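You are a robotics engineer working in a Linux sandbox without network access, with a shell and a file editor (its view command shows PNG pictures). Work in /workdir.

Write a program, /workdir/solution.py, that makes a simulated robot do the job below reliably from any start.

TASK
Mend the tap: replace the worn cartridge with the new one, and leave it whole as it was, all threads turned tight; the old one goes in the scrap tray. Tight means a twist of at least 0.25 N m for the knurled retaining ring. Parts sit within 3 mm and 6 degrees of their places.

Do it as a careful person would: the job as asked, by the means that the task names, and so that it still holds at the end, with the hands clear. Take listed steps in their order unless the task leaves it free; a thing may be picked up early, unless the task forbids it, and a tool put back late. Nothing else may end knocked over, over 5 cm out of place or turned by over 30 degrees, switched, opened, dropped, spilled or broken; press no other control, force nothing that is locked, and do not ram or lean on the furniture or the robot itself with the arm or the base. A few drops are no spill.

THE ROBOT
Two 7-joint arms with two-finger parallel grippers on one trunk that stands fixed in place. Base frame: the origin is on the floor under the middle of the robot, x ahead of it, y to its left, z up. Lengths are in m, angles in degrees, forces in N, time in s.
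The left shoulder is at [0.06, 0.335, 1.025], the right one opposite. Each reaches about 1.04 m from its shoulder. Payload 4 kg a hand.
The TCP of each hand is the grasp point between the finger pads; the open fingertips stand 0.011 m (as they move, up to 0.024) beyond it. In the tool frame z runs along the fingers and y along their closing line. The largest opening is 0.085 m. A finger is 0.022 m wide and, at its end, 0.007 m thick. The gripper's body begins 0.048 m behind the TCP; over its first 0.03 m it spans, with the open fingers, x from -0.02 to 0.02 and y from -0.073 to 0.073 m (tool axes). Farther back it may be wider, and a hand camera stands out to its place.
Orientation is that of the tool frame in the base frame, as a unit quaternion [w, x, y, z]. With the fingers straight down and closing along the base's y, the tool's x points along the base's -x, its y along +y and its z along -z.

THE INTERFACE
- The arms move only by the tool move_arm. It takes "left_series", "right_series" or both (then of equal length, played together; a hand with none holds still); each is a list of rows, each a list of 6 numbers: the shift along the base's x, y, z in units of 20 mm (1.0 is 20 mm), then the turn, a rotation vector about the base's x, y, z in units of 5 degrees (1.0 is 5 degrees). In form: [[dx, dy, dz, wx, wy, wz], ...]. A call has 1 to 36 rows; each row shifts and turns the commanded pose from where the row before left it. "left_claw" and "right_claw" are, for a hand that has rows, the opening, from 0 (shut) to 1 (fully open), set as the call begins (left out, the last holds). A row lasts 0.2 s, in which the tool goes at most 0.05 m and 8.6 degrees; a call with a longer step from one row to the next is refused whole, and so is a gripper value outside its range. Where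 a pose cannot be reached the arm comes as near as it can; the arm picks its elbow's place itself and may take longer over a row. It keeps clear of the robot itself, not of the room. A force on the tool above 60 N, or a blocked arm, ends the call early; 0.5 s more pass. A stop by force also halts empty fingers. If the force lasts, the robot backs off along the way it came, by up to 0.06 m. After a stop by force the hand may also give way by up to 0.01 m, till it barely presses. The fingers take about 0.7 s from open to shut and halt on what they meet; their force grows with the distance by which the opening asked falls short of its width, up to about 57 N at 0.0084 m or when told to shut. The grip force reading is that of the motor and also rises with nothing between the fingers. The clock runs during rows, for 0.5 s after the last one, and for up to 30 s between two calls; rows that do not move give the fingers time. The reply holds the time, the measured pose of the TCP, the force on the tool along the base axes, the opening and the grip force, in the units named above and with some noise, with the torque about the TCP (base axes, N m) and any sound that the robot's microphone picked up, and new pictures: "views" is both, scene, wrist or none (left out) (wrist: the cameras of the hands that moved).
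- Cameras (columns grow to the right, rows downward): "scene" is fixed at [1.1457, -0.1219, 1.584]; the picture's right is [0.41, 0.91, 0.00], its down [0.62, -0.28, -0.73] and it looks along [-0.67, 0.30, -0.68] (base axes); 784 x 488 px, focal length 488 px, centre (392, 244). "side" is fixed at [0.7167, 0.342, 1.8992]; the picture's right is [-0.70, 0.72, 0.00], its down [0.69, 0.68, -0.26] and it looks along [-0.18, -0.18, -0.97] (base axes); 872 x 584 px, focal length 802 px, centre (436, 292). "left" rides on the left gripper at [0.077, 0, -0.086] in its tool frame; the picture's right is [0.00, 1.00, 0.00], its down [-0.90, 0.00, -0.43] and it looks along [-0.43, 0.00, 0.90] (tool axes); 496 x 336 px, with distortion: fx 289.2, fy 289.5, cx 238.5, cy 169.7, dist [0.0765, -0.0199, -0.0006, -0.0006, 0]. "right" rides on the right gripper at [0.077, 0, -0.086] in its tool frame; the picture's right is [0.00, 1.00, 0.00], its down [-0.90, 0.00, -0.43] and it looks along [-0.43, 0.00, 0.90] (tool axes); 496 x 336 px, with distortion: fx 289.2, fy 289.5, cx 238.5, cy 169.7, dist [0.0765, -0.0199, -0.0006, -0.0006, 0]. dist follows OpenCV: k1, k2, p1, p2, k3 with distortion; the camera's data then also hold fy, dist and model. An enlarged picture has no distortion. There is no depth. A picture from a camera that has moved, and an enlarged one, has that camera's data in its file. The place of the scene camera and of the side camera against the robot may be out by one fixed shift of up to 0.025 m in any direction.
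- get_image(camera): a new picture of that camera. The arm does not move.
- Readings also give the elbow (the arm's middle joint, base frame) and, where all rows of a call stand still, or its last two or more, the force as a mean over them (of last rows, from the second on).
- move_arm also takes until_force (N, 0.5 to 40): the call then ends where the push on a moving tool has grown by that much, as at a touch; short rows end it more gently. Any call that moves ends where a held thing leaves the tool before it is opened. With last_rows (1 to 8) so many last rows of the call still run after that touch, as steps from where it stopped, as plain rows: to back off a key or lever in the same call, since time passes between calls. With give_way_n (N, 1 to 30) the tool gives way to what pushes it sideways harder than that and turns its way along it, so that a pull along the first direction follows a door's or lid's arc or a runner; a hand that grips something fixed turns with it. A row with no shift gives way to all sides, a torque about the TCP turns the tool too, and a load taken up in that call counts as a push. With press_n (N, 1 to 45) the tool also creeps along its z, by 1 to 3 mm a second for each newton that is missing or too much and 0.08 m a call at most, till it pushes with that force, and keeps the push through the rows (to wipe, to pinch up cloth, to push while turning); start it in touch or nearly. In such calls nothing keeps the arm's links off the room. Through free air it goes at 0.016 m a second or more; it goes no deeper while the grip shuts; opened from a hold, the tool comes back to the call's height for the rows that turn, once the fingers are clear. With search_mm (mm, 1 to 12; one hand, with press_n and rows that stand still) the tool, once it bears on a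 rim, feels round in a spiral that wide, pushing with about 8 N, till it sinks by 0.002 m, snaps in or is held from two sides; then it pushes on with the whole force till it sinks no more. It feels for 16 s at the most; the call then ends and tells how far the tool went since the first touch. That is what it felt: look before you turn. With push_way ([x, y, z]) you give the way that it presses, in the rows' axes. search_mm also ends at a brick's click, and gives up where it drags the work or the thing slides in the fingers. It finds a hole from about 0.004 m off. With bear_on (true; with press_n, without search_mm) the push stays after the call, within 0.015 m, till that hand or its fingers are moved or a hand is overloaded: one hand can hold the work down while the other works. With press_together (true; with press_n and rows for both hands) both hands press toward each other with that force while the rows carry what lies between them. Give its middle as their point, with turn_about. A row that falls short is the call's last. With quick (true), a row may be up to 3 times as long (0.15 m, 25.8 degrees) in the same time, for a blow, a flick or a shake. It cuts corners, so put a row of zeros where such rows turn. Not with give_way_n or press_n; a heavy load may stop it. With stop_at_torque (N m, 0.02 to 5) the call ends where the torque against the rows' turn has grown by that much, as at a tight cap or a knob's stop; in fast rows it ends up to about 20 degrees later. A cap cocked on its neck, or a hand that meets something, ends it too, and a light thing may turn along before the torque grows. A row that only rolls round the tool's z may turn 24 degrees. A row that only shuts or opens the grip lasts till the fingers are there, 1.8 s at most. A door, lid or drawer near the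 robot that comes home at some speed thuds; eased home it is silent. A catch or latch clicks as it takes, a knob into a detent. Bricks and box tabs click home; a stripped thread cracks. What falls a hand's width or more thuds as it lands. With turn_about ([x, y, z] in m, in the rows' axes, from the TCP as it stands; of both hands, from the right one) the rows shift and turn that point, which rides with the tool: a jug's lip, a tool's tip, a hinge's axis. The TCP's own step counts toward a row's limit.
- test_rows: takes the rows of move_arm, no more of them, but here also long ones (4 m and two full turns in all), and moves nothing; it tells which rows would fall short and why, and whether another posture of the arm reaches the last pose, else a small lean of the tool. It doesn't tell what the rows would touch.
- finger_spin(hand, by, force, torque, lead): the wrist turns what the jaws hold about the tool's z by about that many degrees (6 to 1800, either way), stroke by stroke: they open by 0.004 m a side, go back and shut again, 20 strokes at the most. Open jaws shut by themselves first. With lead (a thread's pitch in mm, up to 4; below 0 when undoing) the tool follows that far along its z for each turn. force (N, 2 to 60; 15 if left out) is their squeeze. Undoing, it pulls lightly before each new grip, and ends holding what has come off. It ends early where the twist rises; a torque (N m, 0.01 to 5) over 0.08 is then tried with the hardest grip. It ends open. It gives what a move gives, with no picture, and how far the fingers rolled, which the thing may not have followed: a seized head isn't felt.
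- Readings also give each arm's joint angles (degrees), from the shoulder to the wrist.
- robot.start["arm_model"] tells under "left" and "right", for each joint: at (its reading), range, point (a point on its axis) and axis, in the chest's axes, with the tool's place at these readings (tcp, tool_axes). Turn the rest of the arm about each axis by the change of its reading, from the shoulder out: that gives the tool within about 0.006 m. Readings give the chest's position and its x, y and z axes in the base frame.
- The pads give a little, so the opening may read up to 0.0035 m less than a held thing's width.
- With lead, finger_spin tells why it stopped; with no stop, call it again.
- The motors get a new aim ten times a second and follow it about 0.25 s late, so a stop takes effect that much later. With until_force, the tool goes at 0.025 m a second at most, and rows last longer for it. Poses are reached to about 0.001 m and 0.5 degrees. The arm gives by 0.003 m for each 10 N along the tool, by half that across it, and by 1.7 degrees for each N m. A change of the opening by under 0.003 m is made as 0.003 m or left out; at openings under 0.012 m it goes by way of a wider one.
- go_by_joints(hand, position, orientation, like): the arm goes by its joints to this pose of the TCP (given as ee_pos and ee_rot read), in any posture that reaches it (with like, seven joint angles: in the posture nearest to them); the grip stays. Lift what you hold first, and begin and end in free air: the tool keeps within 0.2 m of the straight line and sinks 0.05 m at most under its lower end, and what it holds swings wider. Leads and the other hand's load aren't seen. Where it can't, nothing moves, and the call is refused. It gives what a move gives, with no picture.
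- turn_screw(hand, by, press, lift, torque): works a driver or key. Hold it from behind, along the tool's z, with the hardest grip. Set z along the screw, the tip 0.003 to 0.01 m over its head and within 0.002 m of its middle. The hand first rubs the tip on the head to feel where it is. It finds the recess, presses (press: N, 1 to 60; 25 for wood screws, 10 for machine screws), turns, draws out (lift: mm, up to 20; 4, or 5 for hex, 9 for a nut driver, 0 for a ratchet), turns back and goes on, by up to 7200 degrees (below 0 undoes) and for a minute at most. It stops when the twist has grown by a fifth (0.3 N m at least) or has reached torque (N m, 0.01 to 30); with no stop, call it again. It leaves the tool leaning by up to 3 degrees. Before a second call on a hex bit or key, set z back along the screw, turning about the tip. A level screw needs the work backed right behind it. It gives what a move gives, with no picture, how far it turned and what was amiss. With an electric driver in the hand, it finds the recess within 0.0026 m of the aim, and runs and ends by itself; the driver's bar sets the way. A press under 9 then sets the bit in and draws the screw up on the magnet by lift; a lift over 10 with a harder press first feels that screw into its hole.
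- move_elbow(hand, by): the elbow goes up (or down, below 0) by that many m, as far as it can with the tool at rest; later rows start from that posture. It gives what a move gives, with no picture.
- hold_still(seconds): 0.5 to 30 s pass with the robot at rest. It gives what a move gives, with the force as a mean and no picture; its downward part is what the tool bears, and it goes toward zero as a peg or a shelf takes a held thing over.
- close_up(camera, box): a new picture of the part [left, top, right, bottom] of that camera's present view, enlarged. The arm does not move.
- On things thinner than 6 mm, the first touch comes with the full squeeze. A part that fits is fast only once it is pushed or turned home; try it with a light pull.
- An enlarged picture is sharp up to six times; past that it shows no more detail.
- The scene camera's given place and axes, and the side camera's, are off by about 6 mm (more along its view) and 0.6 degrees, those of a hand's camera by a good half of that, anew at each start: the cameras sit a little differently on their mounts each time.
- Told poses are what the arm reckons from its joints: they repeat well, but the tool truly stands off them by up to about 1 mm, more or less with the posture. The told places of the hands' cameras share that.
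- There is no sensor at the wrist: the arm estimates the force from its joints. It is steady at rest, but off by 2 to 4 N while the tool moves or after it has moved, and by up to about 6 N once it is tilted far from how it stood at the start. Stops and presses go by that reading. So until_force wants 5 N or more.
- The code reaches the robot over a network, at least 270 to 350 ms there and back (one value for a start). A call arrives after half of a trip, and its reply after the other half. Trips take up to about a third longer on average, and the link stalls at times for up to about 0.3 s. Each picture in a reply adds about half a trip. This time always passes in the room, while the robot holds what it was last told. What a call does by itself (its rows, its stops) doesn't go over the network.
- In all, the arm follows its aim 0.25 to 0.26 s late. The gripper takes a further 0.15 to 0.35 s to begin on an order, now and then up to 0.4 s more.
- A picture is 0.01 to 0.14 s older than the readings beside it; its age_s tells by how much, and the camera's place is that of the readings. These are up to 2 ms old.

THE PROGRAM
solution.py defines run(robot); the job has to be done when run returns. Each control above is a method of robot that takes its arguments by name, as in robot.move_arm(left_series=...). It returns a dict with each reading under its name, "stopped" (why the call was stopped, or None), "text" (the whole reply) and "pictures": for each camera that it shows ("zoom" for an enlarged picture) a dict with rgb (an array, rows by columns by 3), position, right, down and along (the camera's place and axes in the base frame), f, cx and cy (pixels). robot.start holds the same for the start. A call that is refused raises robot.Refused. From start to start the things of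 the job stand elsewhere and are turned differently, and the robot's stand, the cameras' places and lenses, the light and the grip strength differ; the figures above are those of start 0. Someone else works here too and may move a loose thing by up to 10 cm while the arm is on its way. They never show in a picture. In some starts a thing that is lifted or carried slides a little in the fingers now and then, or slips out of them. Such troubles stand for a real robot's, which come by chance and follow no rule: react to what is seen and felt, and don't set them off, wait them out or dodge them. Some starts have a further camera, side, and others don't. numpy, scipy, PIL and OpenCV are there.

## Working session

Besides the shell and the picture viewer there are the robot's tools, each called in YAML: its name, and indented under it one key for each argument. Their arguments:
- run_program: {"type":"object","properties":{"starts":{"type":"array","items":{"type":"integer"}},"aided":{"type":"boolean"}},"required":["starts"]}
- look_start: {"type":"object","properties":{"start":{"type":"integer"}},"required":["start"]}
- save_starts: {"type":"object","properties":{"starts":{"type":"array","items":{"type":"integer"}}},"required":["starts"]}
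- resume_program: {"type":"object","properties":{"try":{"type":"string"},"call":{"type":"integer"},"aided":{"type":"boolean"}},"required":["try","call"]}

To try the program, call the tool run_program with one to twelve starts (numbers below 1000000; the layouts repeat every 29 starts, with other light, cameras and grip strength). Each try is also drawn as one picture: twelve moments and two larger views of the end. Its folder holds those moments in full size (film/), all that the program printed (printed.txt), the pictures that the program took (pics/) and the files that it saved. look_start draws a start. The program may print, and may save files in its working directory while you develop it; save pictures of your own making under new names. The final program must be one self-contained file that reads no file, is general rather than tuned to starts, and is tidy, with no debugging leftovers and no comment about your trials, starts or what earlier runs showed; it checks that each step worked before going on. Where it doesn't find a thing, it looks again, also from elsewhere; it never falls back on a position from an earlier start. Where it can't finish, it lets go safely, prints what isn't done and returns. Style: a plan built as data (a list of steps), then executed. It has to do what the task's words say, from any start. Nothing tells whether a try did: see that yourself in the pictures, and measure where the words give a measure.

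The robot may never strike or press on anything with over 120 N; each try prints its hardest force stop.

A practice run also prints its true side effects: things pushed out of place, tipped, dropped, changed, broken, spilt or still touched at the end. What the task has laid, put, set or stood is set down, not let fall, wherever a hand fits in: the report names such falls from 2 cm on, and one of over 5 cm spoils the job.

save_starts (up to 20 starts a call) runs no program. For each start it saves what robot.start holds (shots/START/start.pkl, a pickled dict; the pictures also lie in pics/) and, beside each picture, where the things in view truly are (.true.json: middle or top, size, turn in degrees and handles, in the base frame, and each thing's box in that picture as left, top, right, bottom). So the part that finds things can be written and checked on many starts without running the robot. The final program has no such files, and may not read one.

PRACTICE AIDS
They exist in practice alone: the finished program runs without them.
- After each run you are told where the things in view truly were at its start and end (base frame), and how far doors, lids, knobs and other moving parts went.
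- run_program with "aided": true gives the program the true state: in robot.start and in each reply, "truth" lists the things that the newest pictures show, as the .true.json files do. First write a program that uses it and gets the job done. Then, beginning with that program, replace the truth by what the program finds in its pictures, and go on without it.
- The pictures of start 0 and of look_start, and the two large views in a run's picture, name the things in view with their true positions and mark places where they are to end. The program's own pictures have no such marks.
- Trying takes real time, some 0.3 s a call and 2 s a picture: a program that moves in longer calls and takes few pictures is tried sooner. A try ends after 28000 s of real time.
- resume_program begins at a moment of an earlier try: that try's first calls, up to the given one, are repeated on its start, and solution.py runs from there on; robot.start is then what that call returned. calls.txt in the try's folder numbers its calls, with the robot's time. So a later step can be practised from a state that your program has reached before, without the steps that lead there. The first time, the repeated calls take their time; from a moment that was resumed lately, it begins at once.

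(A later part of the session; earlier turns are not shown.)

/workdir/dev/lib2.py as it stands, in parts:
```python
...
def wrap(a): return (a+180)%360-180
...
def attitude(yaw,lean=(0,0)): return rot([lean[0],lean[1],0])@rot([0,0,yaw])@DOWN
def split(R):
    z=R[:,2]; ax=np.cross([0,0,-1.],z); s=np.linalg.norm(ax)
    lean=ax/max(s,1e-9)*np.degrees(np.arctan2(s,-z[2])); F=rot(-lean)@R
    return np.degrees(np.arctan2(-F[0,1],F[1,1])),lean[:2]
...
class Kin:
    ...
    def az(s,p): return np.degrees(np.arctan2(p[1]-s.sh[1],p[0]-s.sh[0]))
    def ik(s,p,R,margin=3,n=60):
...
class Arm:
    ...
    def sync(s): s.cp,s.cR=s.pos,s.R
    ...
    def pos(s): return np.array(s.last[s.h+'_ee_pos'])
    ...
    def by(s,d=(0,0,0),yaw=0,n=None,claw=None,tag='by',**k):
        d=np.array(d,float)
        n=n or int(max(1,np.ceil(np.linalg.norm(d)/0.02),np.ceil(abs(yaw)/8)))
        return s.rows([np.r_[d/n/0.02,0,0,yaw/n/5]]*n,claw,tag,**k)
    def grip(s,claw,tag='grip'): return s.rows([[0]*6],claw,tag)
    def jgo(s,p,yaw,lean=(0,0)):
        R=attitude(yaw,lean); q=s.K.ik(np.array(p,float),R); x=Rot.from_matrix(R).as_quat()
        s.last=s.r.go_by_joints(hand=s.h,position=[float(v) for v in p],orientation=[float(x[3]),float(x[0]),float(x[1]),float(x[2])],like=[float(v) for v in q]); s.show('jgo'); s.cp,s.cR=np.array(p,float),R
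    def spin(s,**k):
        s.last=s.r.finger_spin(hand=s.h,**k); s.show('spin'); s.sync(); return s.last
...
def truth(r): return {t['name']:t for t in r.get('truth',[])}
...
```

resume_program:
  try: "009_start8"
  call: 108
  aided: true

```text
start 8: the program ran to its end; ended at 478 s after 57 calls; force stops 0; side effects: mixer tap lever is still touched; picture: runs/014_start8/film.png
truly, at the start (base frame, m): new cartridge middle [0.479, 0.098, 0.885], turned -163.0 degrees; knurled retaining ring middle [0.545, 0.22, 0.962], turned -90.0 degrees; mixer handle middle [0.545, 0.241, 0.991], turned -90.0 degrees; mixer tap scrap top [0.577, -0.049, 0.854], turned -99.0 degrees; scrap tray middle [0.577, -0.049, 0.864], turned -99.0 degrees; mixer tap middle [0.53, 0.271, 0.912], turned -90.0 degrees; vice jaw middle [0.77, -0.121, 0.931], slid to 0.03 (shut 0.0, open 0.06); flat pencil middle [0.681, 0.171, 0.853], turned -82.0 degrees; vice handle middle [0.77, -0.204, 0.925], turned to 1800.0 degrees (shut 0.0, open 3600.0)
truly, at the end (base frame, m): knurled retaining ring middle [0.545, 0.22, 0.962], turned 67.0 degrees; mixer handle middle [0.549, 0.24, 1.002], turned -99.0 degrees; worn cartridge middle [0.577, -0.049, 0.89], turned -90.0 degrees; mixer tap scrap top [0.577, -0.049, 0.854], turned -99.0 degrees; mixer tap middle [0.53, 0.271, 0.912], turned -90.0 degrees; flat pencil middle [0.681, 0.171, 0.853], turned -82.0 degrees; 13 amp plug fuse middle [0.78, 0.16, 0.853], turned -70.0 degrees; spotlight with spliced lead middle [0.701, 0.369, 0.88], turned -86.0 degrees; handles drawer middle [0.65, 0.263, 0.723], slid to 0.0 (shut 0.0, open 0.359); scrap tray middle [0.577, -0.049, 0.864], turned -99.0 degrees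; vice jaw middle [0.77, -0.121, 0.931], slid to 0.03 (shut 0.0, open 0.06); abrasives drawer middle [0.65, 0.263, 0.61], slid to 0.0 (shut 0.0, open 0.359)
truly, parts that move: vice jaw slides from 0 (shut) to 60 (open) mm: 30 at the start, 30 to 30 on the way, 30 at the end; vice handle turns from 0 (shut) to 3600 (open) degrees: 1800 at the start, 1800 to 1800 on the way, 1800 at the end; handles drawer slides from 0 (shut) to 359 (open) mm: 0 at the start, 0 to 0 on the way, 0 at the end; abrasives drawer slides from 0 (shut) to 359 (open) mm: 0 at the start, 0 to 0 on the way, 0 at the end
grip [0.6203 0.0811 0.8766] [-2.0, 0.6, 0.0] 0.04 []
by [0.5454 0.2196 1.0025] [0.0, -1.0, 1.8] 0.0396 []
   TRUE  mixer handle [0.549, 0.241, 0.992] -99.0 1 [0.975, 1.01]
grip [0.5454 0.2196 1.0024] [-0.1, -1.1, 0.9] 0.0637 []
grip [0.5452 0.2201 1.001 ] [1.5, -1.1, -1.1] 0.0396 []
pull [0.5453 0.2201 1.0017] [3.7, -1.5, -4.0] 0.0396 []
pull [0.5453 0.2199 1.0029] [4.2, -3.7, -4.9] 0.0396 []
pull [0.5452 0.22   1.0052] [2.9, -3.1, -2.8] 0.0396 []
pull [0.5453 0.2201 1.0071] [3.5, -3.1, -3.4] 0.0396 []
pull [0.5453 0.22   1.0092] [3.5, -2.0, -2.4] 0.0396 []
   TRUE  mixer handle [0.549, 0.24, 1.001] -99.0 0 [0.983, 1.018]
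by [0.5452 0.22   1.001 ] [0.4, -0.6, 1.1] 0.0396 []
press18 [0.5452 0.2199 1.0008] [-1.5, 0.7, 18.1] 0.0396 []
   TRUE  mixer handle [0.549, 0.24, 0.992] -99.0 0 [0.975, 1.009]
grip [0.5451 0.22   1.0009] [-0.7, -0.7, 0.2] 0.0637 []
grip [0.5454 0.2195 1.0007] [0.2, -1.6, 0.3] 0.0392 []
pull [0.5455 0.2195 1.0025] [0.3, -0.6, -0.9] 0.0392 []
pull [0.5454 0.2196 1.0048] [-0.6, -0.3, -2.7] 0.0392 []
pull [0.5454 0.2197 1.007 ] [-0.1, -0.7, -2.4] 0.0392 []
pull [0.5456 0.2197 1.0092] [-1.4, 0.7, -1.0] 0.0392 []
pull [0.5453 0.22   1.011 ] [-2.8, -1.4, -2.0] 0.0392 []
   TRUE  mixer handle [0.549, 0.24, 1.002] -99.0 0 [0.985, 1.019]
by [0.5454 0.2199 1.0008] [-0.5, -1.2, 1.0] 0.0392 []
grip [0.5454 0.2199 1.0009] [-0.6, -1.1, 1.0] 0.0637 []
grip [0.5452 0.2202 1.0502] [-0.9, -1.1, -0.2] 0.0 []
by [0.545  0.2198 1.0329] [-0.3, -0.8, -0.1] 0.0 []
top15 [0.5451 0.2198 1.0327] [-3.5, 0.8, 15.3] 0.0 []
   TRUE  mixer handle [0.549, 0.24, 0.992] -99.0 0 [0.975, 1.009]
top30 [0.5444 0.2198 1.0317] [-4.6, 2.4, 29.5] 0.0 ['heard: snap']
   TRUE  mixer handle [0.549, 0.241, 0.991] -99.0 0 [0.974, 1.008]
top45 [0.5443 0.2198 1.0317] [-8.3, 4.0, 45.6] 0.0 []
   TRUE  mixer handle [0.549, 0.24, 0.991] -99.0 0 [0.974, 1.008]
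grip [0.5449 0.2207 1.0585] [0.4, 0.4, 0.0] 0.0641 []
grip [0.5455 0.2204 1.0011] [0.1, -0.3, 0.1] 0.0392 []
pull [0.5455 0.2204 1.0011] [0.2, -0.6, -4.5] 0.0392 []
pull [0.5455 0.2204 1.0011] [0.1, -0.9, -10.6] 0.0392 []
pull [0.5461 0.2203 1.0076] [-1.5, -0.7, 1.3] 0.0392 ['heard: pop']
pull [0.5452 0.2206 1.0093] [-1.1, -0.1, -2.1] 0.0392 []
pull [0.5453 0.2203 1.0113] [-0.8, -0.7, -0.7] 0.0392 []
   TRUE  mixer handle [0.549, 0.24, 1.002] -99.0 0 [0.985, 1.019]
```

```bash
cd /workdir; cat > dev/a1.py <<'E'
LOG=[]
def unit(d): return np.array([np.cos(np.radians(d)),np.sin(np.radians(d))])
def run(robot):
    try: job(robot)
    finally: pickle.dump(LOG,open('log.pkl','wb'))
def job(robot):
    TR={}
    def note(r,tag):
        T=truth(r)
        for n,t in T.items():
            if n in('new cartridge','worn cartridge','knurled retaining ring','mixer handle','mixer tap','scrap tray','mixer tap scrap'): TR[n]=t
        for c,p in r['pictures'].items():
            q=dict(p); q['rgb']=cv2.imencode('.png',p['rgb'])[1]
            LOG.append(dict(tag=tag,cam=c,pic=q,truth=T,reply={k:v for k,v in r.items() if k not in('pictures','truth')}))
        return T
    note(robot.start,'start')
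    arms={h:Arm(robot,h) for h in('left','right')}
    tap=np.array(TR['knurled retaining ring']['centre'][:2]); U=TR['knurled retaining ring']['yaw']+180
    h=min(arms,key=lambda h:np.linalg.norm(arms[h].K.sh[:2]-tap)); a=arms[h]
    def show(tag=''):
        ex=[l[:90] for l in a.last['text'].split('\n') if not l.startswith(('clock','left_','right_','chest','left joints allow','right joints allow')) and 'changed by as much' not in l]
        if ex or tag not in('go','fix','by','grip','jgo'): print(tag,a.last['clock'],a.pos,'F',a.last[h+'_ft_force'],'w',a.w,'g',a.last[h+'_grip_force'],ex)
    for b in arms.values():
        b.show=show if b is a else (lambda t='':None)
        s=np.sign(b.K.sh[1]); b.jgo([0.30,s*0.50,1.24],-s*55,20*unit(-s*55-90))
    for c in('scene','left','right'): note(robot.get_image(camera=c),'survey')
    o=arms['left' if h=='right' else 'right']; o.last=robot.hold_still(seconds=0.5); a.last=o.last
    def look(tag): return note(robot.get_image(camera=h),tag)
    def rel(tag,n,T):
        t=T.get(n)
        if t is None: print('  NOT SEEN',tag,n); return
        print('  inhand',tag,np.round((np.array(t['centre'])-a.pos)@a.R*1000,1),'yaw',round(wrap(t['yaw']-split(a.R)[0]),1),'tilt',t['tilt'],'w',a.w)
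    def lean_for(p,yaw):
        for L in range(0,45,3):
            l=L*unit(a.K.az(p)-90); q=a.K.ik(np.array(p),attitude(yaw,l),margin=5)
            if q is not None and q[3]>14: return L
        raise RuntimeError('far')
    def go(p,yaw,L=None,**k):
        p=np.array(p,float); L=lean_for(p,yaw) if L is None else L; l=L*unit(a.K.az(p)-90)
        a.go(p,yaw,l,**k)
        if a.last['stopped']: raise RuntimeError(a.last['stopped'])
        if np.linalg.norm(a.pos-p)>0.0015: a.sync(); a.go(p,yaw,l,tag='fix')
    def mid(p): return a.K.az(p)+180
    Z=1.06
    def over(p,yaw,**k):
        if a.pos[2]<Z-0.005: go([*a.pos[:2],a.pos[2]+0.03],split(a.R)[0],np.linalg.norm(split(a.R)[1])); go([*a.pos[:2],Z],split(a.R)[0])
        go([p[0],p[1],Z],yaw,**k)
    def touch(d): a.by([0,0,-d],until_force=7,n=int(d/0.002)+1,tag='touch')
    m=mid(tap)
    a.jgo([*tap,1.12],m-110,lean_for([*tap,1.12],m-110)*unit(a.K.az(tap)-90)); look('calib')
    for r_,z in((-90,1.07),(0,1.10),(90,1.07)):
        go([*tap,z],m+r_); T=look('calib')
    print('tap',tap,T['knurled retaining ring']['centre']); tap=np.array(T['knurled retaining ring']['centre'][:2])
    def spots():
        u,v=unit(U),unit(U+90); best=[]
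        obst=[(np.array(TR['new cartridge']['centre'][:2]),0.05),(np.array(TR['mixer tap scrap']['top'][:2]),0.07),(tap-0.05*u+0.015*v,0.06),(tap+0.05*u+0.015*v,0.06),(tap+0.12*u,0.05),(tap+0.18*u,0.05)]
        for k in range(2):
            c=[]
            for uu in np.arange(-0.32,0.36,0.01):
                for vv in np.arange(-0.09,0.091,0.01):
                    p=tap+uu*u+vv*v
                    if not 0.38<np.linalg.norm(p-a.K.sh[:2])<0.69: continue
                    c.append((min(0.06,min(np.linalg.norm(p-q)-r for q,r in obst))-0.05*np.linalg.norm(p-tap),tuple(p)))
            s,p=max(c); best.append(np.array(p)); obst.append((np.array(p),0.055)); print('spot',np.round(p,3),round(s,3))
        return best
    hp,rp=spots()
    hy=min((U+11.25,U+191.25),key=lambda y:abs(wrap(y-m)))
    go([*tap,Z],hy,claw=0.75); look('pre_handle'); go([*tap,1.0],hy); a.grip(0); rel('handle grip','mixer handle',look('hold_handle'))
    for i in range(12):
        a.by([0,0,0.002],tag='pull' if i>1 else 'by')
        if 'pop' in a.last['text']: break
    a.sync(); over(tap,hy); rel('handle up','mixer handle',look('hold_handle'))
    py=hy if abs(wrap(hy-mid(hp)))<140 else hy+180
    over(hp,py); go([*hp,0.895],py); rel('handle down','mixer handle',look('hold_handle')); touch(0.03); a.grip(0.75); a.sync(); go([*hp,0.96],py); look('set_handle')
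    over(tap,m-60,claw=0.8); look('pre_ring'); go([*tap,0.975],m-60)
    for i in range(6):
        a.spin(by=-1200,force=40,lead=-1.5)
        if a.last['stopped'] and 'off' in a.last['stopped']: break
    a.grip(0); rel('ring grip','knurled retaining ring',look('hold_ring')); a.by([0,0,0.05],n=5); a.sync(); go([*tap,1.04],m); rel('ring up','knurled retaining ring',look('hold_ring'))
    a.jgo([*tap,1.05],m)
    over(rp,mid(rp)); go([*rp,0.895],mid(rp)); rel('ring down','knurled retaining ring',look('hold_ring')); touch(0.03); a.grip(0.85); a.sync(); go([*rp,0.96],mid(rp)); look('set_ring')
    def grasp(p,z,L): 
        R=attitude(mid(p),L*unit(a.K.az(p)-90)); return np.array([*p,z])-0.016*R[:,2]
    tray=np.array(TR['mixer tap scrap']['top'][:2]); L=lean_for([*tray,0.94],mid(tray)); print('tray lean',L)
    over(tap,m,claw=0.5); look('pre_old'); g=grasp(tap,0.977,L); go(g+[0,0,0.04],m,L); go(g,m,L); a.grip(0); rel('old grip','worn cartridge',look('hold_old'))
    go(g+[0,0,0.065],m,L); rel('old up','worn cartridge',look('hold_old'))
    over(tray,mid(tray)); T=look('pre_tray'); print('tray',tray,TR['mixer tap scrap']['top']); tray=np.array(TR['mixer tap scrap']['top'][:2])
    g=grasp(tray,0.92,L); go(g,mid(tray),L); rel('old down','worn cartridge',look('hold_old')); touch(0.035); a.grip(0.55); a.sync(); go(a.pos+[0,0,0.06],mid(tray)); look('set_old')
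    def approach(n,z,claw,yaw=None):
        p=np.array(TR[n]['centre'][:2]); f=(lambda t:np.array(t['centre'][:2])+0.021*unit(t['yaw'])) if n=='mixer handle' else (lambda t:np.array(t['centre'][:2]))
        p=f(TR[n])
        for k in range(3):
            y=mid(p) if yaw is None else yaw
            over(p,y,claw=claw); look('far_'+n[:4]); q=f(TR[n])
            if np.linalg.norm(q-p)<0.003: go([*p,z],y); look('pre_'+n[:4]); q=f(TR[n])
            if np.linalg.norm(q-p)<0.003: return q
            print('MOVED',n,p,q); p=q
    p=approach('new cartridge',0.98,0.55); L=lean_for([*p,0.93],mid(p)); print('new lean',L)
    g=grasp(p,0.899,L); go(g+[0,0,0.04],mid(p),L); go(g,mid(p),L); a.grip(0); rel('new grip','new cartridge',look('hold_new'))
    over(p,mid(p)); rel('new up','new cartridge',look('hold_new')); g=grasp(tap,0.977,L); over(tap,m); go(g+[0,0,0.05],m,L); rel('new down','new cartridge',look('hold_new'))
    touch(0.06); a.grip(0.55); a.sync(); go([*tap,1.05],m); look('set_new')
    p=approach('knurled retaining ring',0.96,0.85); go([*p,0.875],mid(p)); a.grip(0); rel('ring grip','knurled retaining ring',look('hold_ring'))
    over(tap,m+70); go([*tap,1.035],m+70); rel('ring down','knurled retaining ring',look('hold_ring')); touch(0.065); look('hold_ring')
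    a.by(yaw=-140,n=12,press_n=8,tag='start'); a.grip(0.8); a.sync(); go([*tap,0.977],m+70)
    for i in range(3):
        a.spin(by=1200,force=30,lead=1.5,torque=0.3)
        if a.last['stopped']: break
    go([*tap,0.974],m+50,claw=0.8); a.grip(0.8); a.sync(); a.grip(0); tot=0; out=[]
    for i in range(30):
        a.by(yaw=-4,n=2); lag=wrap(split(a.R)[0]-split(a.cR)[0]); out.append((round(float(lag),1),a.w))
        if lag>0.9: break
    y0=split(a.R)[0]; a.grip(0.8); print('tighten',out,'spring',round(wrap(y0-split(a.R)[0]),2)); a.sync(); go([*tap,1.05],m); T=look('set_tight'); print('  ring',T['knurled retaining ring']['centre'],'tap',T.get('mixer tap',{}).get('yaw'))
    hh=TR['mixer handle']; y=min((hh['yaw']+11.25,hh['yaw']+191.25),key=lambda y:abs(wrap(y-mid(hh['centre']))))
    p=approach('mixer handle',0.96,0.75,y); off=wrap(y-hh['yaw']-180); y=TR['mixer handle']['yaw']+180+off
    go([*p,0.876],y); a.grip(0); rel('handle grip','mixer handle',look('hold_handle'))
    over(tap,U+off); go([*tap,1.035],U+off); rel('handle down','mixer handle',look('hold_handle')); touch(0.045); a.grip(0.75); a.sync(); go([*tap,1.06],U+off); look('set_handle_tap')
    go([*tap,1.045],U+off,claw=0); a.grip(0); touch(0.02)
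    for f in(8,20,30,40,45):
        a.by(n=4,press_n=f,tag='press%d'%f)
        if 'snap' in a.last['text']: break
    a.by([0,0,0.05]); a.sync(); go([*tap,1.10],m,claw=1); T=look('end'); print('END',[(n,T[n]['centre'],T[n]['yaw']) for n in('mixer handle','knurled retaining ring') if n in T],'U',U)
E
cat dev/lib2.py dev/a1.py > solution.py
```

```text
(no output)
```

run_program:
  starts: [0,2]
  aided: true

```text
start 0: the program crashed; ended at 57 s after 26 calls; force stops 0; side effects: none; picture: runs/015_start0/film.png
truly, at the start (base frame, m): new cartridge middle [0.637, 0.143, 0.885], turned -108.0 degrees; knurled retaining ring middle [0.583, 0.329, 0.962], turned -45.0 degrees; mixer handle middle [0.569, 0.344, 0.991], turned -45.0 degrees; mixer tap scrap top [0.829, 0.176, 0.854], turned -53.0 degrees; water hammer damper middle [0.237, 0.598, 0.896], turned -45.0 degrees; mixer tap middle [0.537, 0.354, 0.912], turned -45.0 degrees; damper holder middle [0.237, 0.598, 0.858], turned -45.0 degrees; spotlight with spliced lead middle [0.588, 0.545, 0.88], turned -41.0 degrees; stop end middle [0.286, 0.682, 0.866], turned -45.0 degrees; green handwheel middle [0.182, 0.646, 0.861], turned -45.0 degrees
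truly, at the end (base frame, m): new cartridge middle [0.637, 0.143, 0.885], turned -108.0 degrees; knurled retaining ring middle [0.583, 0.329, 0.962], turned -45.0 degrees; mixer handle middle [0.567, 0.342, 0.992], turned -37.0 degrees; mixer tap scrap top [0.829, 0.176, 0.854], turned -53.0 degrees; mixer tap middle [0.537, 0.354, 0.912], turned -45.0 degrees; flat pencil middle [0.714, 0.391, 0.853], turned -37.0 degrees; 13 amp plug fuse middle [0.792, 0.453, 0.853], turned -25.0 degrees; spotlight with spliced lead middle [0.588, 0.545, 0.88], turned -41.0 degrees; scrap tray middle [0.829, 0.176, 0.864], turned -53.0 degrees; handles drawer middle [0.627, 0.433, 0.723], slid to 0.0 (shut 0.0, open 0.359); vice jaw middle [0.984, 0.247, 0.931], slid to 0.03 (shut 0.0, open 0.06); appliance tester switch middle [0.917, 0.549, 0.902], turned to -0.0 degrees (shut 0.0, open 24.0); appliance test button middle [0.958, 0.513, 0.905], slid to -0.0 (shut 0.0, open 0.004)
truly, parts that move: handles drawer slides from 0 (shut) to 359 (open) mm: 0 at the start, 0 to 0 on the way, 0 at the end; vice jaw slides from 0 (shut) to 60 (open) mm: 30 at the start, 30 to 30 on the way, 30 at the end; appliance tester switch turns from 0 (shut) to 24 (open) degrees: -0 at the start, -0 to -0 on the way, -0 at the end; appliance test button slides from 0 (shut) to 4 (open) mm: -0 at the start, -0 to -0 on the way, -0 at the end; abrasives drawer slides from 0 (shut) to 359 (open) mm: 0 at the start, 0 to 0 on the way, 0 at the end
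tap [0.583 0.329] [0.583, 0.329, 0.962]
spot [0.724 0.315] 0.053
spot [0.647 0.393] 0.051
  inhand handle grip [-19.2  -5.1   9.5] yaw 168.7 tilt 0 w 0.0391
pull 52.9 [0.5829 0.3287 1.0085] F [-3.2, 0.7, -0.6] w 0.0391 g 56.5 ['heard: pop']
go 56.9 [0.5833 0.3289 1.0602] F [-0.2, -0.5, -0.9] w 0.0 g 17.4 ['stopped in row 1 (left hand): the held thing left the tool; the commanded pose is now the ']
Traceback (most recent call last):
  File "solution.py", line 129, in run
    try: job(robot)
         ~~~^^^^^^^
  File "solution.py", line 197, in job
    a.sync(); over(tap,hy); rel('handle up','mixer handle',look('hold_handle'))
              ~~~~^^^^^^^^
  File "solution.py", line 172, in over
    go([p[0],p[1],Z],yaw,**k)
    ~~^^^^^^^^^^^^^^^^^^^^^^^
  File "solution.py", line 166, in go
    if a.last['stopped']: raise RuntimeError(a.last['stopped'])
                          ^^^^^^^^^^^^^^^^^^^^^^^^^^^^^^^^^^^^^
RuntimeError: stopped in row 1 (left hand): the held thing left the tool; the commanded pose is now the measured one

start 2: the program ran to its end; ended at 397 s after 163 calls; force stops 0; side effects: none; picture: runs/015_start2/film.png
truly, at the start (base frame, m): new cartridge middle [0.347, -0.186, 0.885], turned -13.0 degrees; knurled retaining ring middle [0.541, -0.088, 0.962], turned -135.0 degrees; mixer handle middle [0.556, -0.073, 0.991], turned -135.0 degrees; mixer tap scrap top [0.39, -0.299, 0.854], turned -134.0 degrees; mixer tap middle [0.567, -0.041, 0.912], turned -135.0 degrees; vice jaw middle [0.459, -0.489, 0.931], slid to 0.03 (shut 0.0, open 0.06); scrap tray middle [0.39, -0.299, 0.864], turned -134.0 degrees; vice handle middle [0.4, -0.547, 0.925], turned to 1800.0 degrees (shut 0.0, open 3600.0); flat pencil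 middle [0.603, -0.219, 0.853], turned -127.0 degrees
truly, at the end (base frame, m): new cartridge middle [0.657, -0.185, 0.873], turned 125.0 degrees; knurled retaining ring middle [0.664, -0.183, 0.875], turned -56.0 degrees; mixer handle middle [0.561, -0.07, 0.96], turned -134.0 degrees; worn cartridge middle [0.374, -0.304, 0.89], turned -157.0 degrees; mixer tap scrap top [0.388, -0.297, 0.854], turned -134.0 degrees; mixer tap middle [0.556, -0.053, 0.912], turned -137.0 degrees; flat pencil middle [0.619, -0.24, 0.853], turned -147.0 degrees; 13 amp plug fuse middle [0.665, -0.297, 0.853], turned -115.0 degrees; spotlight with spliced lead middle [0.757, -0.093, 0.88], turned -131.0 degrees; scrap tray middle [0.388, -0.297, 0.864], turned -134.0 degrees; handles drawer middle [0.645, -0.132, 0.723], slid to 0.0 (shut 0.0, open 0.359); vice jaw middle [0.459, -0.489, 0.931], slid to 0.03 (shut 0.0, open 0.06); appliance tester switch middle [0.761, -0.421, 0.902], turned to -0.0 degrees (shut 0.0, open 24.0)
truly, parts that move: vice jaw slides from 0 (shut) to 60 (open) mm: 30 at the start, 30 to 30 on the way, 30 at the end; vice handle turns from 0 (shut) to 3600 (open) degrees: 1800 at the start, 1800 to 1800 on the way, 1800 at the end; handles drawer slides from 0 (shut) to 359 (open) mm: 0 at the start, 0 to 0 on the way, 0 at the end; appliance tester switch turns from 0 (shut) to 24 (open) degrees: -0 at the start, -0 to -0 on the way, -0 at the end; appliance test button slides from 0 (shut) to 4 (open) mm: -0 at the start, -0 to -0 on the way, -0 at the end; abrasives drawer slides from 0 (shut) to 359 (open) mm: 0 at the start, 0 to 0 on the way, 0 at the end; heat gun switch turns from 0 (shut) to 24 (open) degrees: -0 at the start, -0 to -0 on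 the way, -0 at the end
['fingers rolled: -790.0', 'strokes: 5']
spin 181.6 [ 0.5415 -0.0881  0.9853] F [-1.3, 1.3, -1.6] w 0.0492 g 43.2 ['fingers rolled: -360.0', 'strokes: 3', 'stopped: it has come off its thread and is still held']
  inhand ring grip [-0.6 -0.3 14.1] yaw -104.9 tilt 1 w 0.0492
by 185.1 [ 0.5412 -0.0881  1.036 ] F [-0.2, 0.7, -0.5] w 0.038 g 1.4 ['stopped in row 5 (right hand): the held thing left the tool; the commanded pose is now the']
  inhand ring up [ 0.3  0.2 74.7] yaw 78.9 tilt 0 w 0.0
  inhand ring down [-39.8 -80.2 -71. ] yaw 87.4 tilt 0 w 0.0
touch 202.5 [ 0.6052 -0.1518  0.8736] F [-2.4, 1.0, -0.1] w 0.0 g 35.8 []
tray lean 0
  inhand old grip [-0.8 -0.  35.8] yaw 16.8 tilt 0 w 0.024
  inhand old up [-4.4 -0.  37.2] yaw 15.7 tilt 13 w 0.0236
tray [ 0.39  -0.299] [0.39, -0.299, 0.854]
  inhand old down [-3.8  0.4 37.4] yaw 15.8 tilt 11 w 0.0236
touch 231.0 [ 0.39   -0.2994  0.9289] F [-0.6, 1.6, 0.6] w 0.0236 g 43.9 []
new lean 0
  inhand new grip [ 0.4  0.7 29.2] yaw 139.6 tilt 0 w 0.024
  inhand new up [-0.2 -0.2 29.5] yaw 139.6 tilt 0 w 0.024
  inhand new down [ 0.6  0.3 29.9] yaw 139.6 tilt 0 w 0.024
touch 257.5 [ 0.5407 -0.0868  1.0273] F [-1.3, 0.6, 1.0] w 0.024 g 44.3 []
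  inhand ring grip [  0.2  -0.5 -11.3] yaw 79.2 tilt 1 w 0.0496
  inhand ring down [  0.1  -0.3 -10.2] yaw 76.0 tilt 1 w 0.0488
touch 286.9 [ 0.5415 -0.0882  0.9846] F [-1.3, 1.2, -0.2] w 0.0488 g 41.4 []
start 291.8 [ 0.5425 -0.0876  0.9846] F [1.2, 2.1, 7.8] w 0.0488 g 41.4 []
spin 340.2 [ 0.5392 -0.0868  0.9858] F [-1.7, 0.2, -0.2] w 0.0 g 33.2 ['fingers rolled: 440.0', 'strokes: 3', 'stopped: the grip shut on nothing']
tighten [(0.7, 0.038), (1.1, 0.0372)] spring 0.0
  ring [0.664, -0.183, 0.875] tap -137.0
  inhand handle grip [20.6  3.9  8.8] yaw -11.3 tilt 0 w 0.0392
  inhand handle down [20.6  4.2  9.6] yaw -11.2 tilt 0 w 0.0392
touch 376.1 [ 0.5407 -0.0884  0.9884] F [-0.7, 0.7, -1.4] w 0.0392 g 42.5 []
touch 385.4 [ 0.5413 -0.0874  1.0248] F [-0.4, 0.8, 0.3] w 0.0 g 36.0 []
press8 387.0 [ 0.5416 -0.0878  1.0203] F [0.2, 1.5, 7.5] w 0.0 g 35.0 []
press20 388.6 [ 0.5415 -0.0879  1.0201] F [-4.1, -1.0, 19.4] w 0.0 g 35.1 []
press30 390.3 [ 0.5414 -0.088   1.0199] F [-6.6, -2.7, 29.8] w 0.0 g 34.9 []
press40 391.9 [ 0.5413 -0.0883  1.0194] F [-9.0, -4.2, 39.6] w 0.0 g 33.8 []
press45 393.6 [ 0.5413 -0.0884  1.0193] F [-10.1, -4.8, 43.8] w 0.0 g 33.8 []
END [('mixer handle', [0.561, -0.07, 0.96], -134.0), ('knurled retaining ring', [0.664, -0.183, 0.875], -56.0)] U 45.0
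```

```bash
cd /workdir; for d in $(ls -d runs/* | tail -2); do echo == $d; cut -c1-200 $d/printed.txt | head -60; done
```

```text
== runs/015_start0
tap [0.583 0.329] [0.583, 0.329, 0.962]
spot [0.724 0.315] 0.053
spot [0.647 0.393] 0.051
  inhand handle grip [-19.2  -5.1   9.5] yaw 168.7 tilt 0 w 0.0391
pull 52.9 [0.5829 0.3287 1.0085] F [-3.2, 0.7, -0.6] w 0.0391 g 56.5 ['heard: pop']
go 56.9 [0.5833 0.3289 1.0602] F [-0.2, -0.5, -0.9] w 0.0 g 17.4 ['stopped in row 1 (left hand): the held thing left the tool; the commanded pose is now the ']
Traceback (most recent call last):
  File "solution.py", line 129, in run
    try: job(robot)
         ~~~^^^^^^^
  File "solution.py", line 197, in job
    a.sync(); over(tap,hy); rel('handle up','mixer handle',look('hold_handle'))
              ~~~~^^^^^^^^
  File "solution.py", line 172, in over
    go([p[0],p[1],Z],yaw,**k)
    ~~^^^^^^^^^^^^^^^^^^^^^^^
  File "solution.py", line 166, in go
    if a.last['stopped']: raise RuntimeError(a.last['stopped'])
                          ^^^^^^^^^^^^^^^^^^^^^^^^^^^^^^^^^^^^^
RuntimeError: stopped in row 1 (left hand): the held thing left the tool; the commanded pose is now the measured one
== runs/015_start2
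tap [ 0.541 -0.088] [0.541, -0.088, 0.962]
spot [ 0.527 -0.229] 0.053
spot [ 0.605 -0.152] 0.051
  inhand handle grip [21.3  4.1  8.4] yaw -11.3 tilt 0 w 0.0392
pull 50.9 [ 0.5409 -0.0884  0.9995] F [-0.3, 2.6, -15.4] w 0.0392 g 42.8 []
pull 52.0 [ 0.542  -0.0881  1.013 ] F [-3.6, -0.3, 1.4] w 0.0392 g 42.7 ['heard: pop']
  inhand handle up [20.6  3.8  7.8] yaw -11.3 tilt 0 w 0.0392
  inhand handle down [20.4  5.   8.4] yaw -11.3 tilt 0 w 0.0392
touch 66.8 [ 0.5272 -0.2298  0.8756] F [-0.4, 1.6, 0.2] w 0.0392 g 43.2 []
spin 143.8 [ 0.541  -0.0885  0.9792] F [-2.0, 0.9, -0.1] w 0.0736 g 0.1 ['fingers rolled: -790.0', 'strokes: 5']
spin 181.6 [ 0.5415 -0.0881  0.9853] F [-1.3, 1.3, -1.6] w 0.0492 g 43.2 ['fingers rolled: -360.0', 'strokes: 3', 'stopped: it has come off its thread and is still held']
  inhand ring grip [-0.6 -0.3 14.1] yaw -104.9 tilt 1 w 0.0492
by 185.1 [ 0.5412 -0.0881  1.036 ] F [-0.2, 0.7, -0.5] w 0.038 g 1.4 ['stopped in row 5 (right hand): the held thing left the tool; the commanded pose is now the']
  inhand ring up [ 0.3  0.2 74.7] yaw 78.9 tilt 0 w 0.0
  inhand ring down [-39.8 -80.2 -71. ] yaw 87.4 tilt 0 w 0.0
touch 202.5 [ 0.6052 -0.1518  0.8736] F [-2.4, 1.0, -0.1] w 0.0 g 35.8 []
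tray lean 0
  inhand old grip [-0.8 -0.  35.8] yaw 16.8 tilt 0 w 0.024
  inhand old up [-4.4 -0.  37.2] yaw 15.7 tilt 13 w 0.0236
tray [ 0.39  -0.299] [0.39, -0.299, 0.854]
  inhand old down [-3.8  0.4 37.4] yaw 15.8 tilt 11 w 0.0236
touch 231.0 [ 0.39   -0.2994  0.9289] F [-0.6, 1.6, 0.6] w 0.0236 g 43.9 []
new lean 0
  inhand new grip [ 0.4  0.7 29.2] yaw 139.6 tilt 0 w 0.024
  inhand new up [-0.2 -0.2 29.5] yaw 139.6 tilt 0 w 0.024
  inhand new down [ 0.6  0.3 29.9] yaw 139.6 tilt 0 w 0.024
touch 257.5 [ 0.5407 -0.0868  1.0273] F [-1.3, 0.6, 1.0] w 0.024 g 44.3 []
  inhand ring grip [  0.2  -0.5 -11.3] yaw 79.2 tilt 1 w 0.0496
  inhand ring down [  0.1  -0.3 -10.2] yaw 76.0 tilt 1 w 0.0488
touch 286.9 [ 0.5415 -0.0882  0.9846] F [-1.3, 1.2, -0.2] w 0.0488 g 41.4 []
start 291.8 [ 0.5425 -0.0876  0.9846] F [1.2, 2.1, 7.8] w 0.0488 g 41.4 []
spin 340.2 [ 0.5392 -0.0868  0.9858] F [-1.7, 0.2, -0.2] w 0.0 g 33.2 ['fingers rolled: 440.0', 'strokes: 3', 'stopped: the grip shut on nothing']
tighten [(0.7, 0.038), (1.1, 0.0372)] spring 0.0
  ring [0.664, -0.183, 0.875] tap -137.0
  inhand handle grip [20.6  3.9  8.8] yaw -11.3 tilt 0 w 0.0392
  inhand handle down [20.6  4.2  9.6] yaw -11.2 tilt 0 w 0.0392
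touch 376.1 [ 0.5407 -0.0884  0.9884] F [-0.7, 0.7, -1.4] w 0.0392 g 42.5 []
touch 385.4 [ 0.5413 -0.0874  1.0248] F [-0.4, 0.8, 0.3] w 0.0 g 36.0 []
press8 387.0 [ 0.5416 -0.0878  1.0203] F [0.2, 1.5, 7.5] w 0.0 g 35.0 []
press20 388.6 [ 0.5415 -0.0879  1.0201] F [-4.1, -1.0, 19.4] w 0.0 g 35.1 []
press30 390.3 [ 0.5414 -0.088   1.0199] F [-6.6, -2.7, 29.8] w 0.0 g 34.9 []
press40 391.9 [ 0.5413 -0.0883  1.0194] F [-9.0, -4.2, 39.6] w 0.0 g 33.8 []
press45 393.6 [ 0.5413 -0.0884  1.0193] F [-10.1, -4.8, 43.8] w 0.0 g 33.8 []
END [('mixer handle', [0.561, -0.07, 0.96], -134.0), ('knurled retaining ring', [0.664, -0.183, 0.875], -56.0)] U 45.0
```

```bash
cd /workdir; python3 - <<'E'
s=open('dev/a1.py').read()
head=s[:s.index("    hp,rp=spots()")]
head=head.replace("        if a.last['stopped']: raise RuntimeError(a.last['stopped'])","        if a.last['stopped']: raise (Slip if 'left the tool' in a.last['stopped'] else RuntimeError)(a.last['stopped'])")
head="class Slip(Exception): pass\n"+head
body='''    hp,rp=spots()
    HN,RN,ON,NN='mixer handle','knurled retaining ring','worn cartridge','new cartridge'
    W={HN:0.04,RN:0.05,ON:0.024,NN:0.024}
    def where(n):
        t=TR[n]; p=np.array(t['centre'][:2]); return p+0.021*unit(t['yaw']) if n==HN else p
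    def held(tag,n):
        if a.w<W[n]-0.005: raise Slip('width')
        rel(tag,n,look('hold_'+n[:4]))
    def grasp(p,z,L):
        R=attitude(mid(p),L*unit(a.K.az(p)-90)); return np.array([*p,z])-0.016*R[:,2]
    def fetch(n,L=None):
        p=where(n); claw=(W[n]+0.022)/0.085
        for k in range(4):
            y=mid(p) if n!=HN else min((TR[n]['yaw']+11.25,TR[n]['yaw']+191.25),key=lambda y:abs(wrap(y-mid(p))))
            over(p,y,claw=claw); look('far_'+n[:4]); q=where(n); top=TR[n]['foot_top_z'][1]
            if TR[n]['tilt']>12: raise RuntimeError('toppled %s'%TR[n])
            if np.linalg.norm(q-p)<0.003 and top<0.95: go([*p,top+0.07],y); look('pre_'+n[:4]); q=where(n)
            if np.linalg.norm(q-p)<0.003: break
            print('MOVED',n,p,q); p=q
        if n in(ON,NN):
            L=max(L or 0,lean_for([*p,top+0.01],y)); g=grasp(q,top-0.022,L); go(g+[0,0,0.04],y,L); go(g,y,L)
        else: L=0; go([*q,top+(0.003 if n==RN else -0.008)],y)
        a.grip(0); held('grip '+n,n); return L,wrap(y-TR[n]['yaw']-180)
    def retry(f):
        for k in range(4):
            try: return f()
            except Slip as e:
                print('SLIP',e,a.last['clock'],a.pos,a.w); a.grip(0.9); a.sync(); robot.hold_still(seconds=1.5)
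                T=look('slipped'); T.update(note(robot.get_image(camera='scene'),'slipped'))
                print('   now',[(n,T[n]['centre'],T[n]['tilt']) for n in W if n in T]); go([*a.pos[:2],max(Z,a.pos[2])],split(a.R)[0])
    def put(n,p,y):
        over(p,y); go([*p,0.895],y); held('down '+n,n); touch(0.035); a.grip((W[n]+0.022)/0.085); a.sync(); go([*p,0.96],y); look('set_'+n[:4])
    def handle_off():
        L,off=fetch(HN); hy=split(a.R)[0]
        for i in range(12):
            a.by([0,0,0.002],tag='pull' if i>1 else 'by')
            if 'pop' in a.last['text'] or (i>1 and a.last[h+'_ft_force'][2]>-5): break
        a.sync(); over(a.pos,hy); held('up handle',HN); put(HN,hp,hy if abs(wrap(hy-mid(hp)))<140 else hy+180)
    retry(handle_off)
    over(tap,m-60,claw=0.8); look('far_knur'); print('tap now',TR[RN]['centre']); go([*tap,0.975],m-60)
    for i in range(6):
        a.spin(by=-1200,force=40,lead=-1.5)
        if a.last['stopped'] and 'off' in a.last['stopped']: break
    first=[1]
    def ring_off():
        if not first: fetch(RN)
        first.clear(); a.grip(0); a.by([0,0,0.05],n=5); a.sync(); go([*a.pos[:2],1.045],m); held('up ring',RN); put(RN,rp,mid(rp))
    retry(ring_off)
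    def old_out():
        tray=np.array(TR['mixer tap scrap']['top'][:2]); L,_=fetch(ON,lean_for([*tray,0.94],mid(tray))); print('lean',L)
        go(a.pos+[0,0,0.065],split(a.R)[0],L); held('up old',ON)
        over(tray,mid(tray)); look('pre_tray'); print('tray',tray,TR['mixer tap scrap']['top']); tray=np.array(TR['mixer tap scrap']['top'][:2])
        go(grasp(tray,0.925,L),mid(tray),L); held('down old',ON); touch(0.04); a.grip(0.55); a.sync(); go(a.pos+[0,0,0.06],mid(tray)); look('set_worn')
    retry(old_out)
    def new_in():
        L,_=fetch(NN); over(a.pos,split(a.R)[0]); held('up new',NN); over(tap,m); go(grasp(tap,0.977,L)+[0,0,0.05],m,L); held('down new',NN)
        touch(0.06); a.grip(0.55); a.sync(); go([*tap,1.05],m); T=look('set_new'); print('  new',T[NN]['centre'],T[NN]['tilt'])
    retry(new_in)
    def ring_on():
        fetch(RN); over(tap,m+70); go([*tap,1.035],m+70); held('down ring',RN); touch(0.065); held('on ring',RN)
    retry(ring_on)
    a.by(yaw=-140,n=12,press_n=8,tag='start'); a.grip(0.8); a.sync(); go([*tap,0.977],m+70)
    for i in range(3):
        a.spin(by=1200,force=30,lead=1.5,torque=0.3)
        if a.last['stopped']: break
    go([*tap,0.974],m+50,claw=0.8); a.grip(0.8); a.sync(); a.grip(0); out=[]
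    for i in range(30):
        a.by(yaw=-4,n=2); lag=wrap(split(a.R)[0]-split(a.cR)[0]); out.append((round(float(lag),1),round(a.w*1e4)))
        if lag>0.9: break
    y0=split(a.R)[0]; a.grip(0.8); print('tighten',out,'spring',round(wrap(y0-split(a.R)[0]),2)); a.sync(); go([*tap,1.05],m); T=look('set_tight'); print('  ring',T[RN]['centre'],'tap',T.get('mixer tap',{}).get('yaw'))
    def handle_on():
        L,off=fetch(HN); over(tap,U+off); go([*tap,1.035],U+off); held('down handle',HN); touch(0.045); a.grip(0.75); a.sync(); go([*tap,1.06],U+off); look('set_handle_tap')
    retry(handle_on)
    go([*tap,1.045],m,claw=0); a.grip(0); touch(0.02)
    for f in(8,20,30,40,45):
        a.by(n=4,press_n=f,tag='press%d'%f)
        if 'snap' in a.last['text']: break
    a.by([0,0,0.05]); a.sync(); go([*tap,1.10],m,claw=1); T=look('end'); print('END',[(n,T[n]['centre'],T[n]['yaw']) for n in(HN,RN) if n in T],'U',U)
'''
open('dev/a2.py','w').write(head+body)
E
cat dev/lib2.py dev/a2.py > solution.py; python3 -c "exec(open('solution.py').read())"
```

```text
(no output)
```

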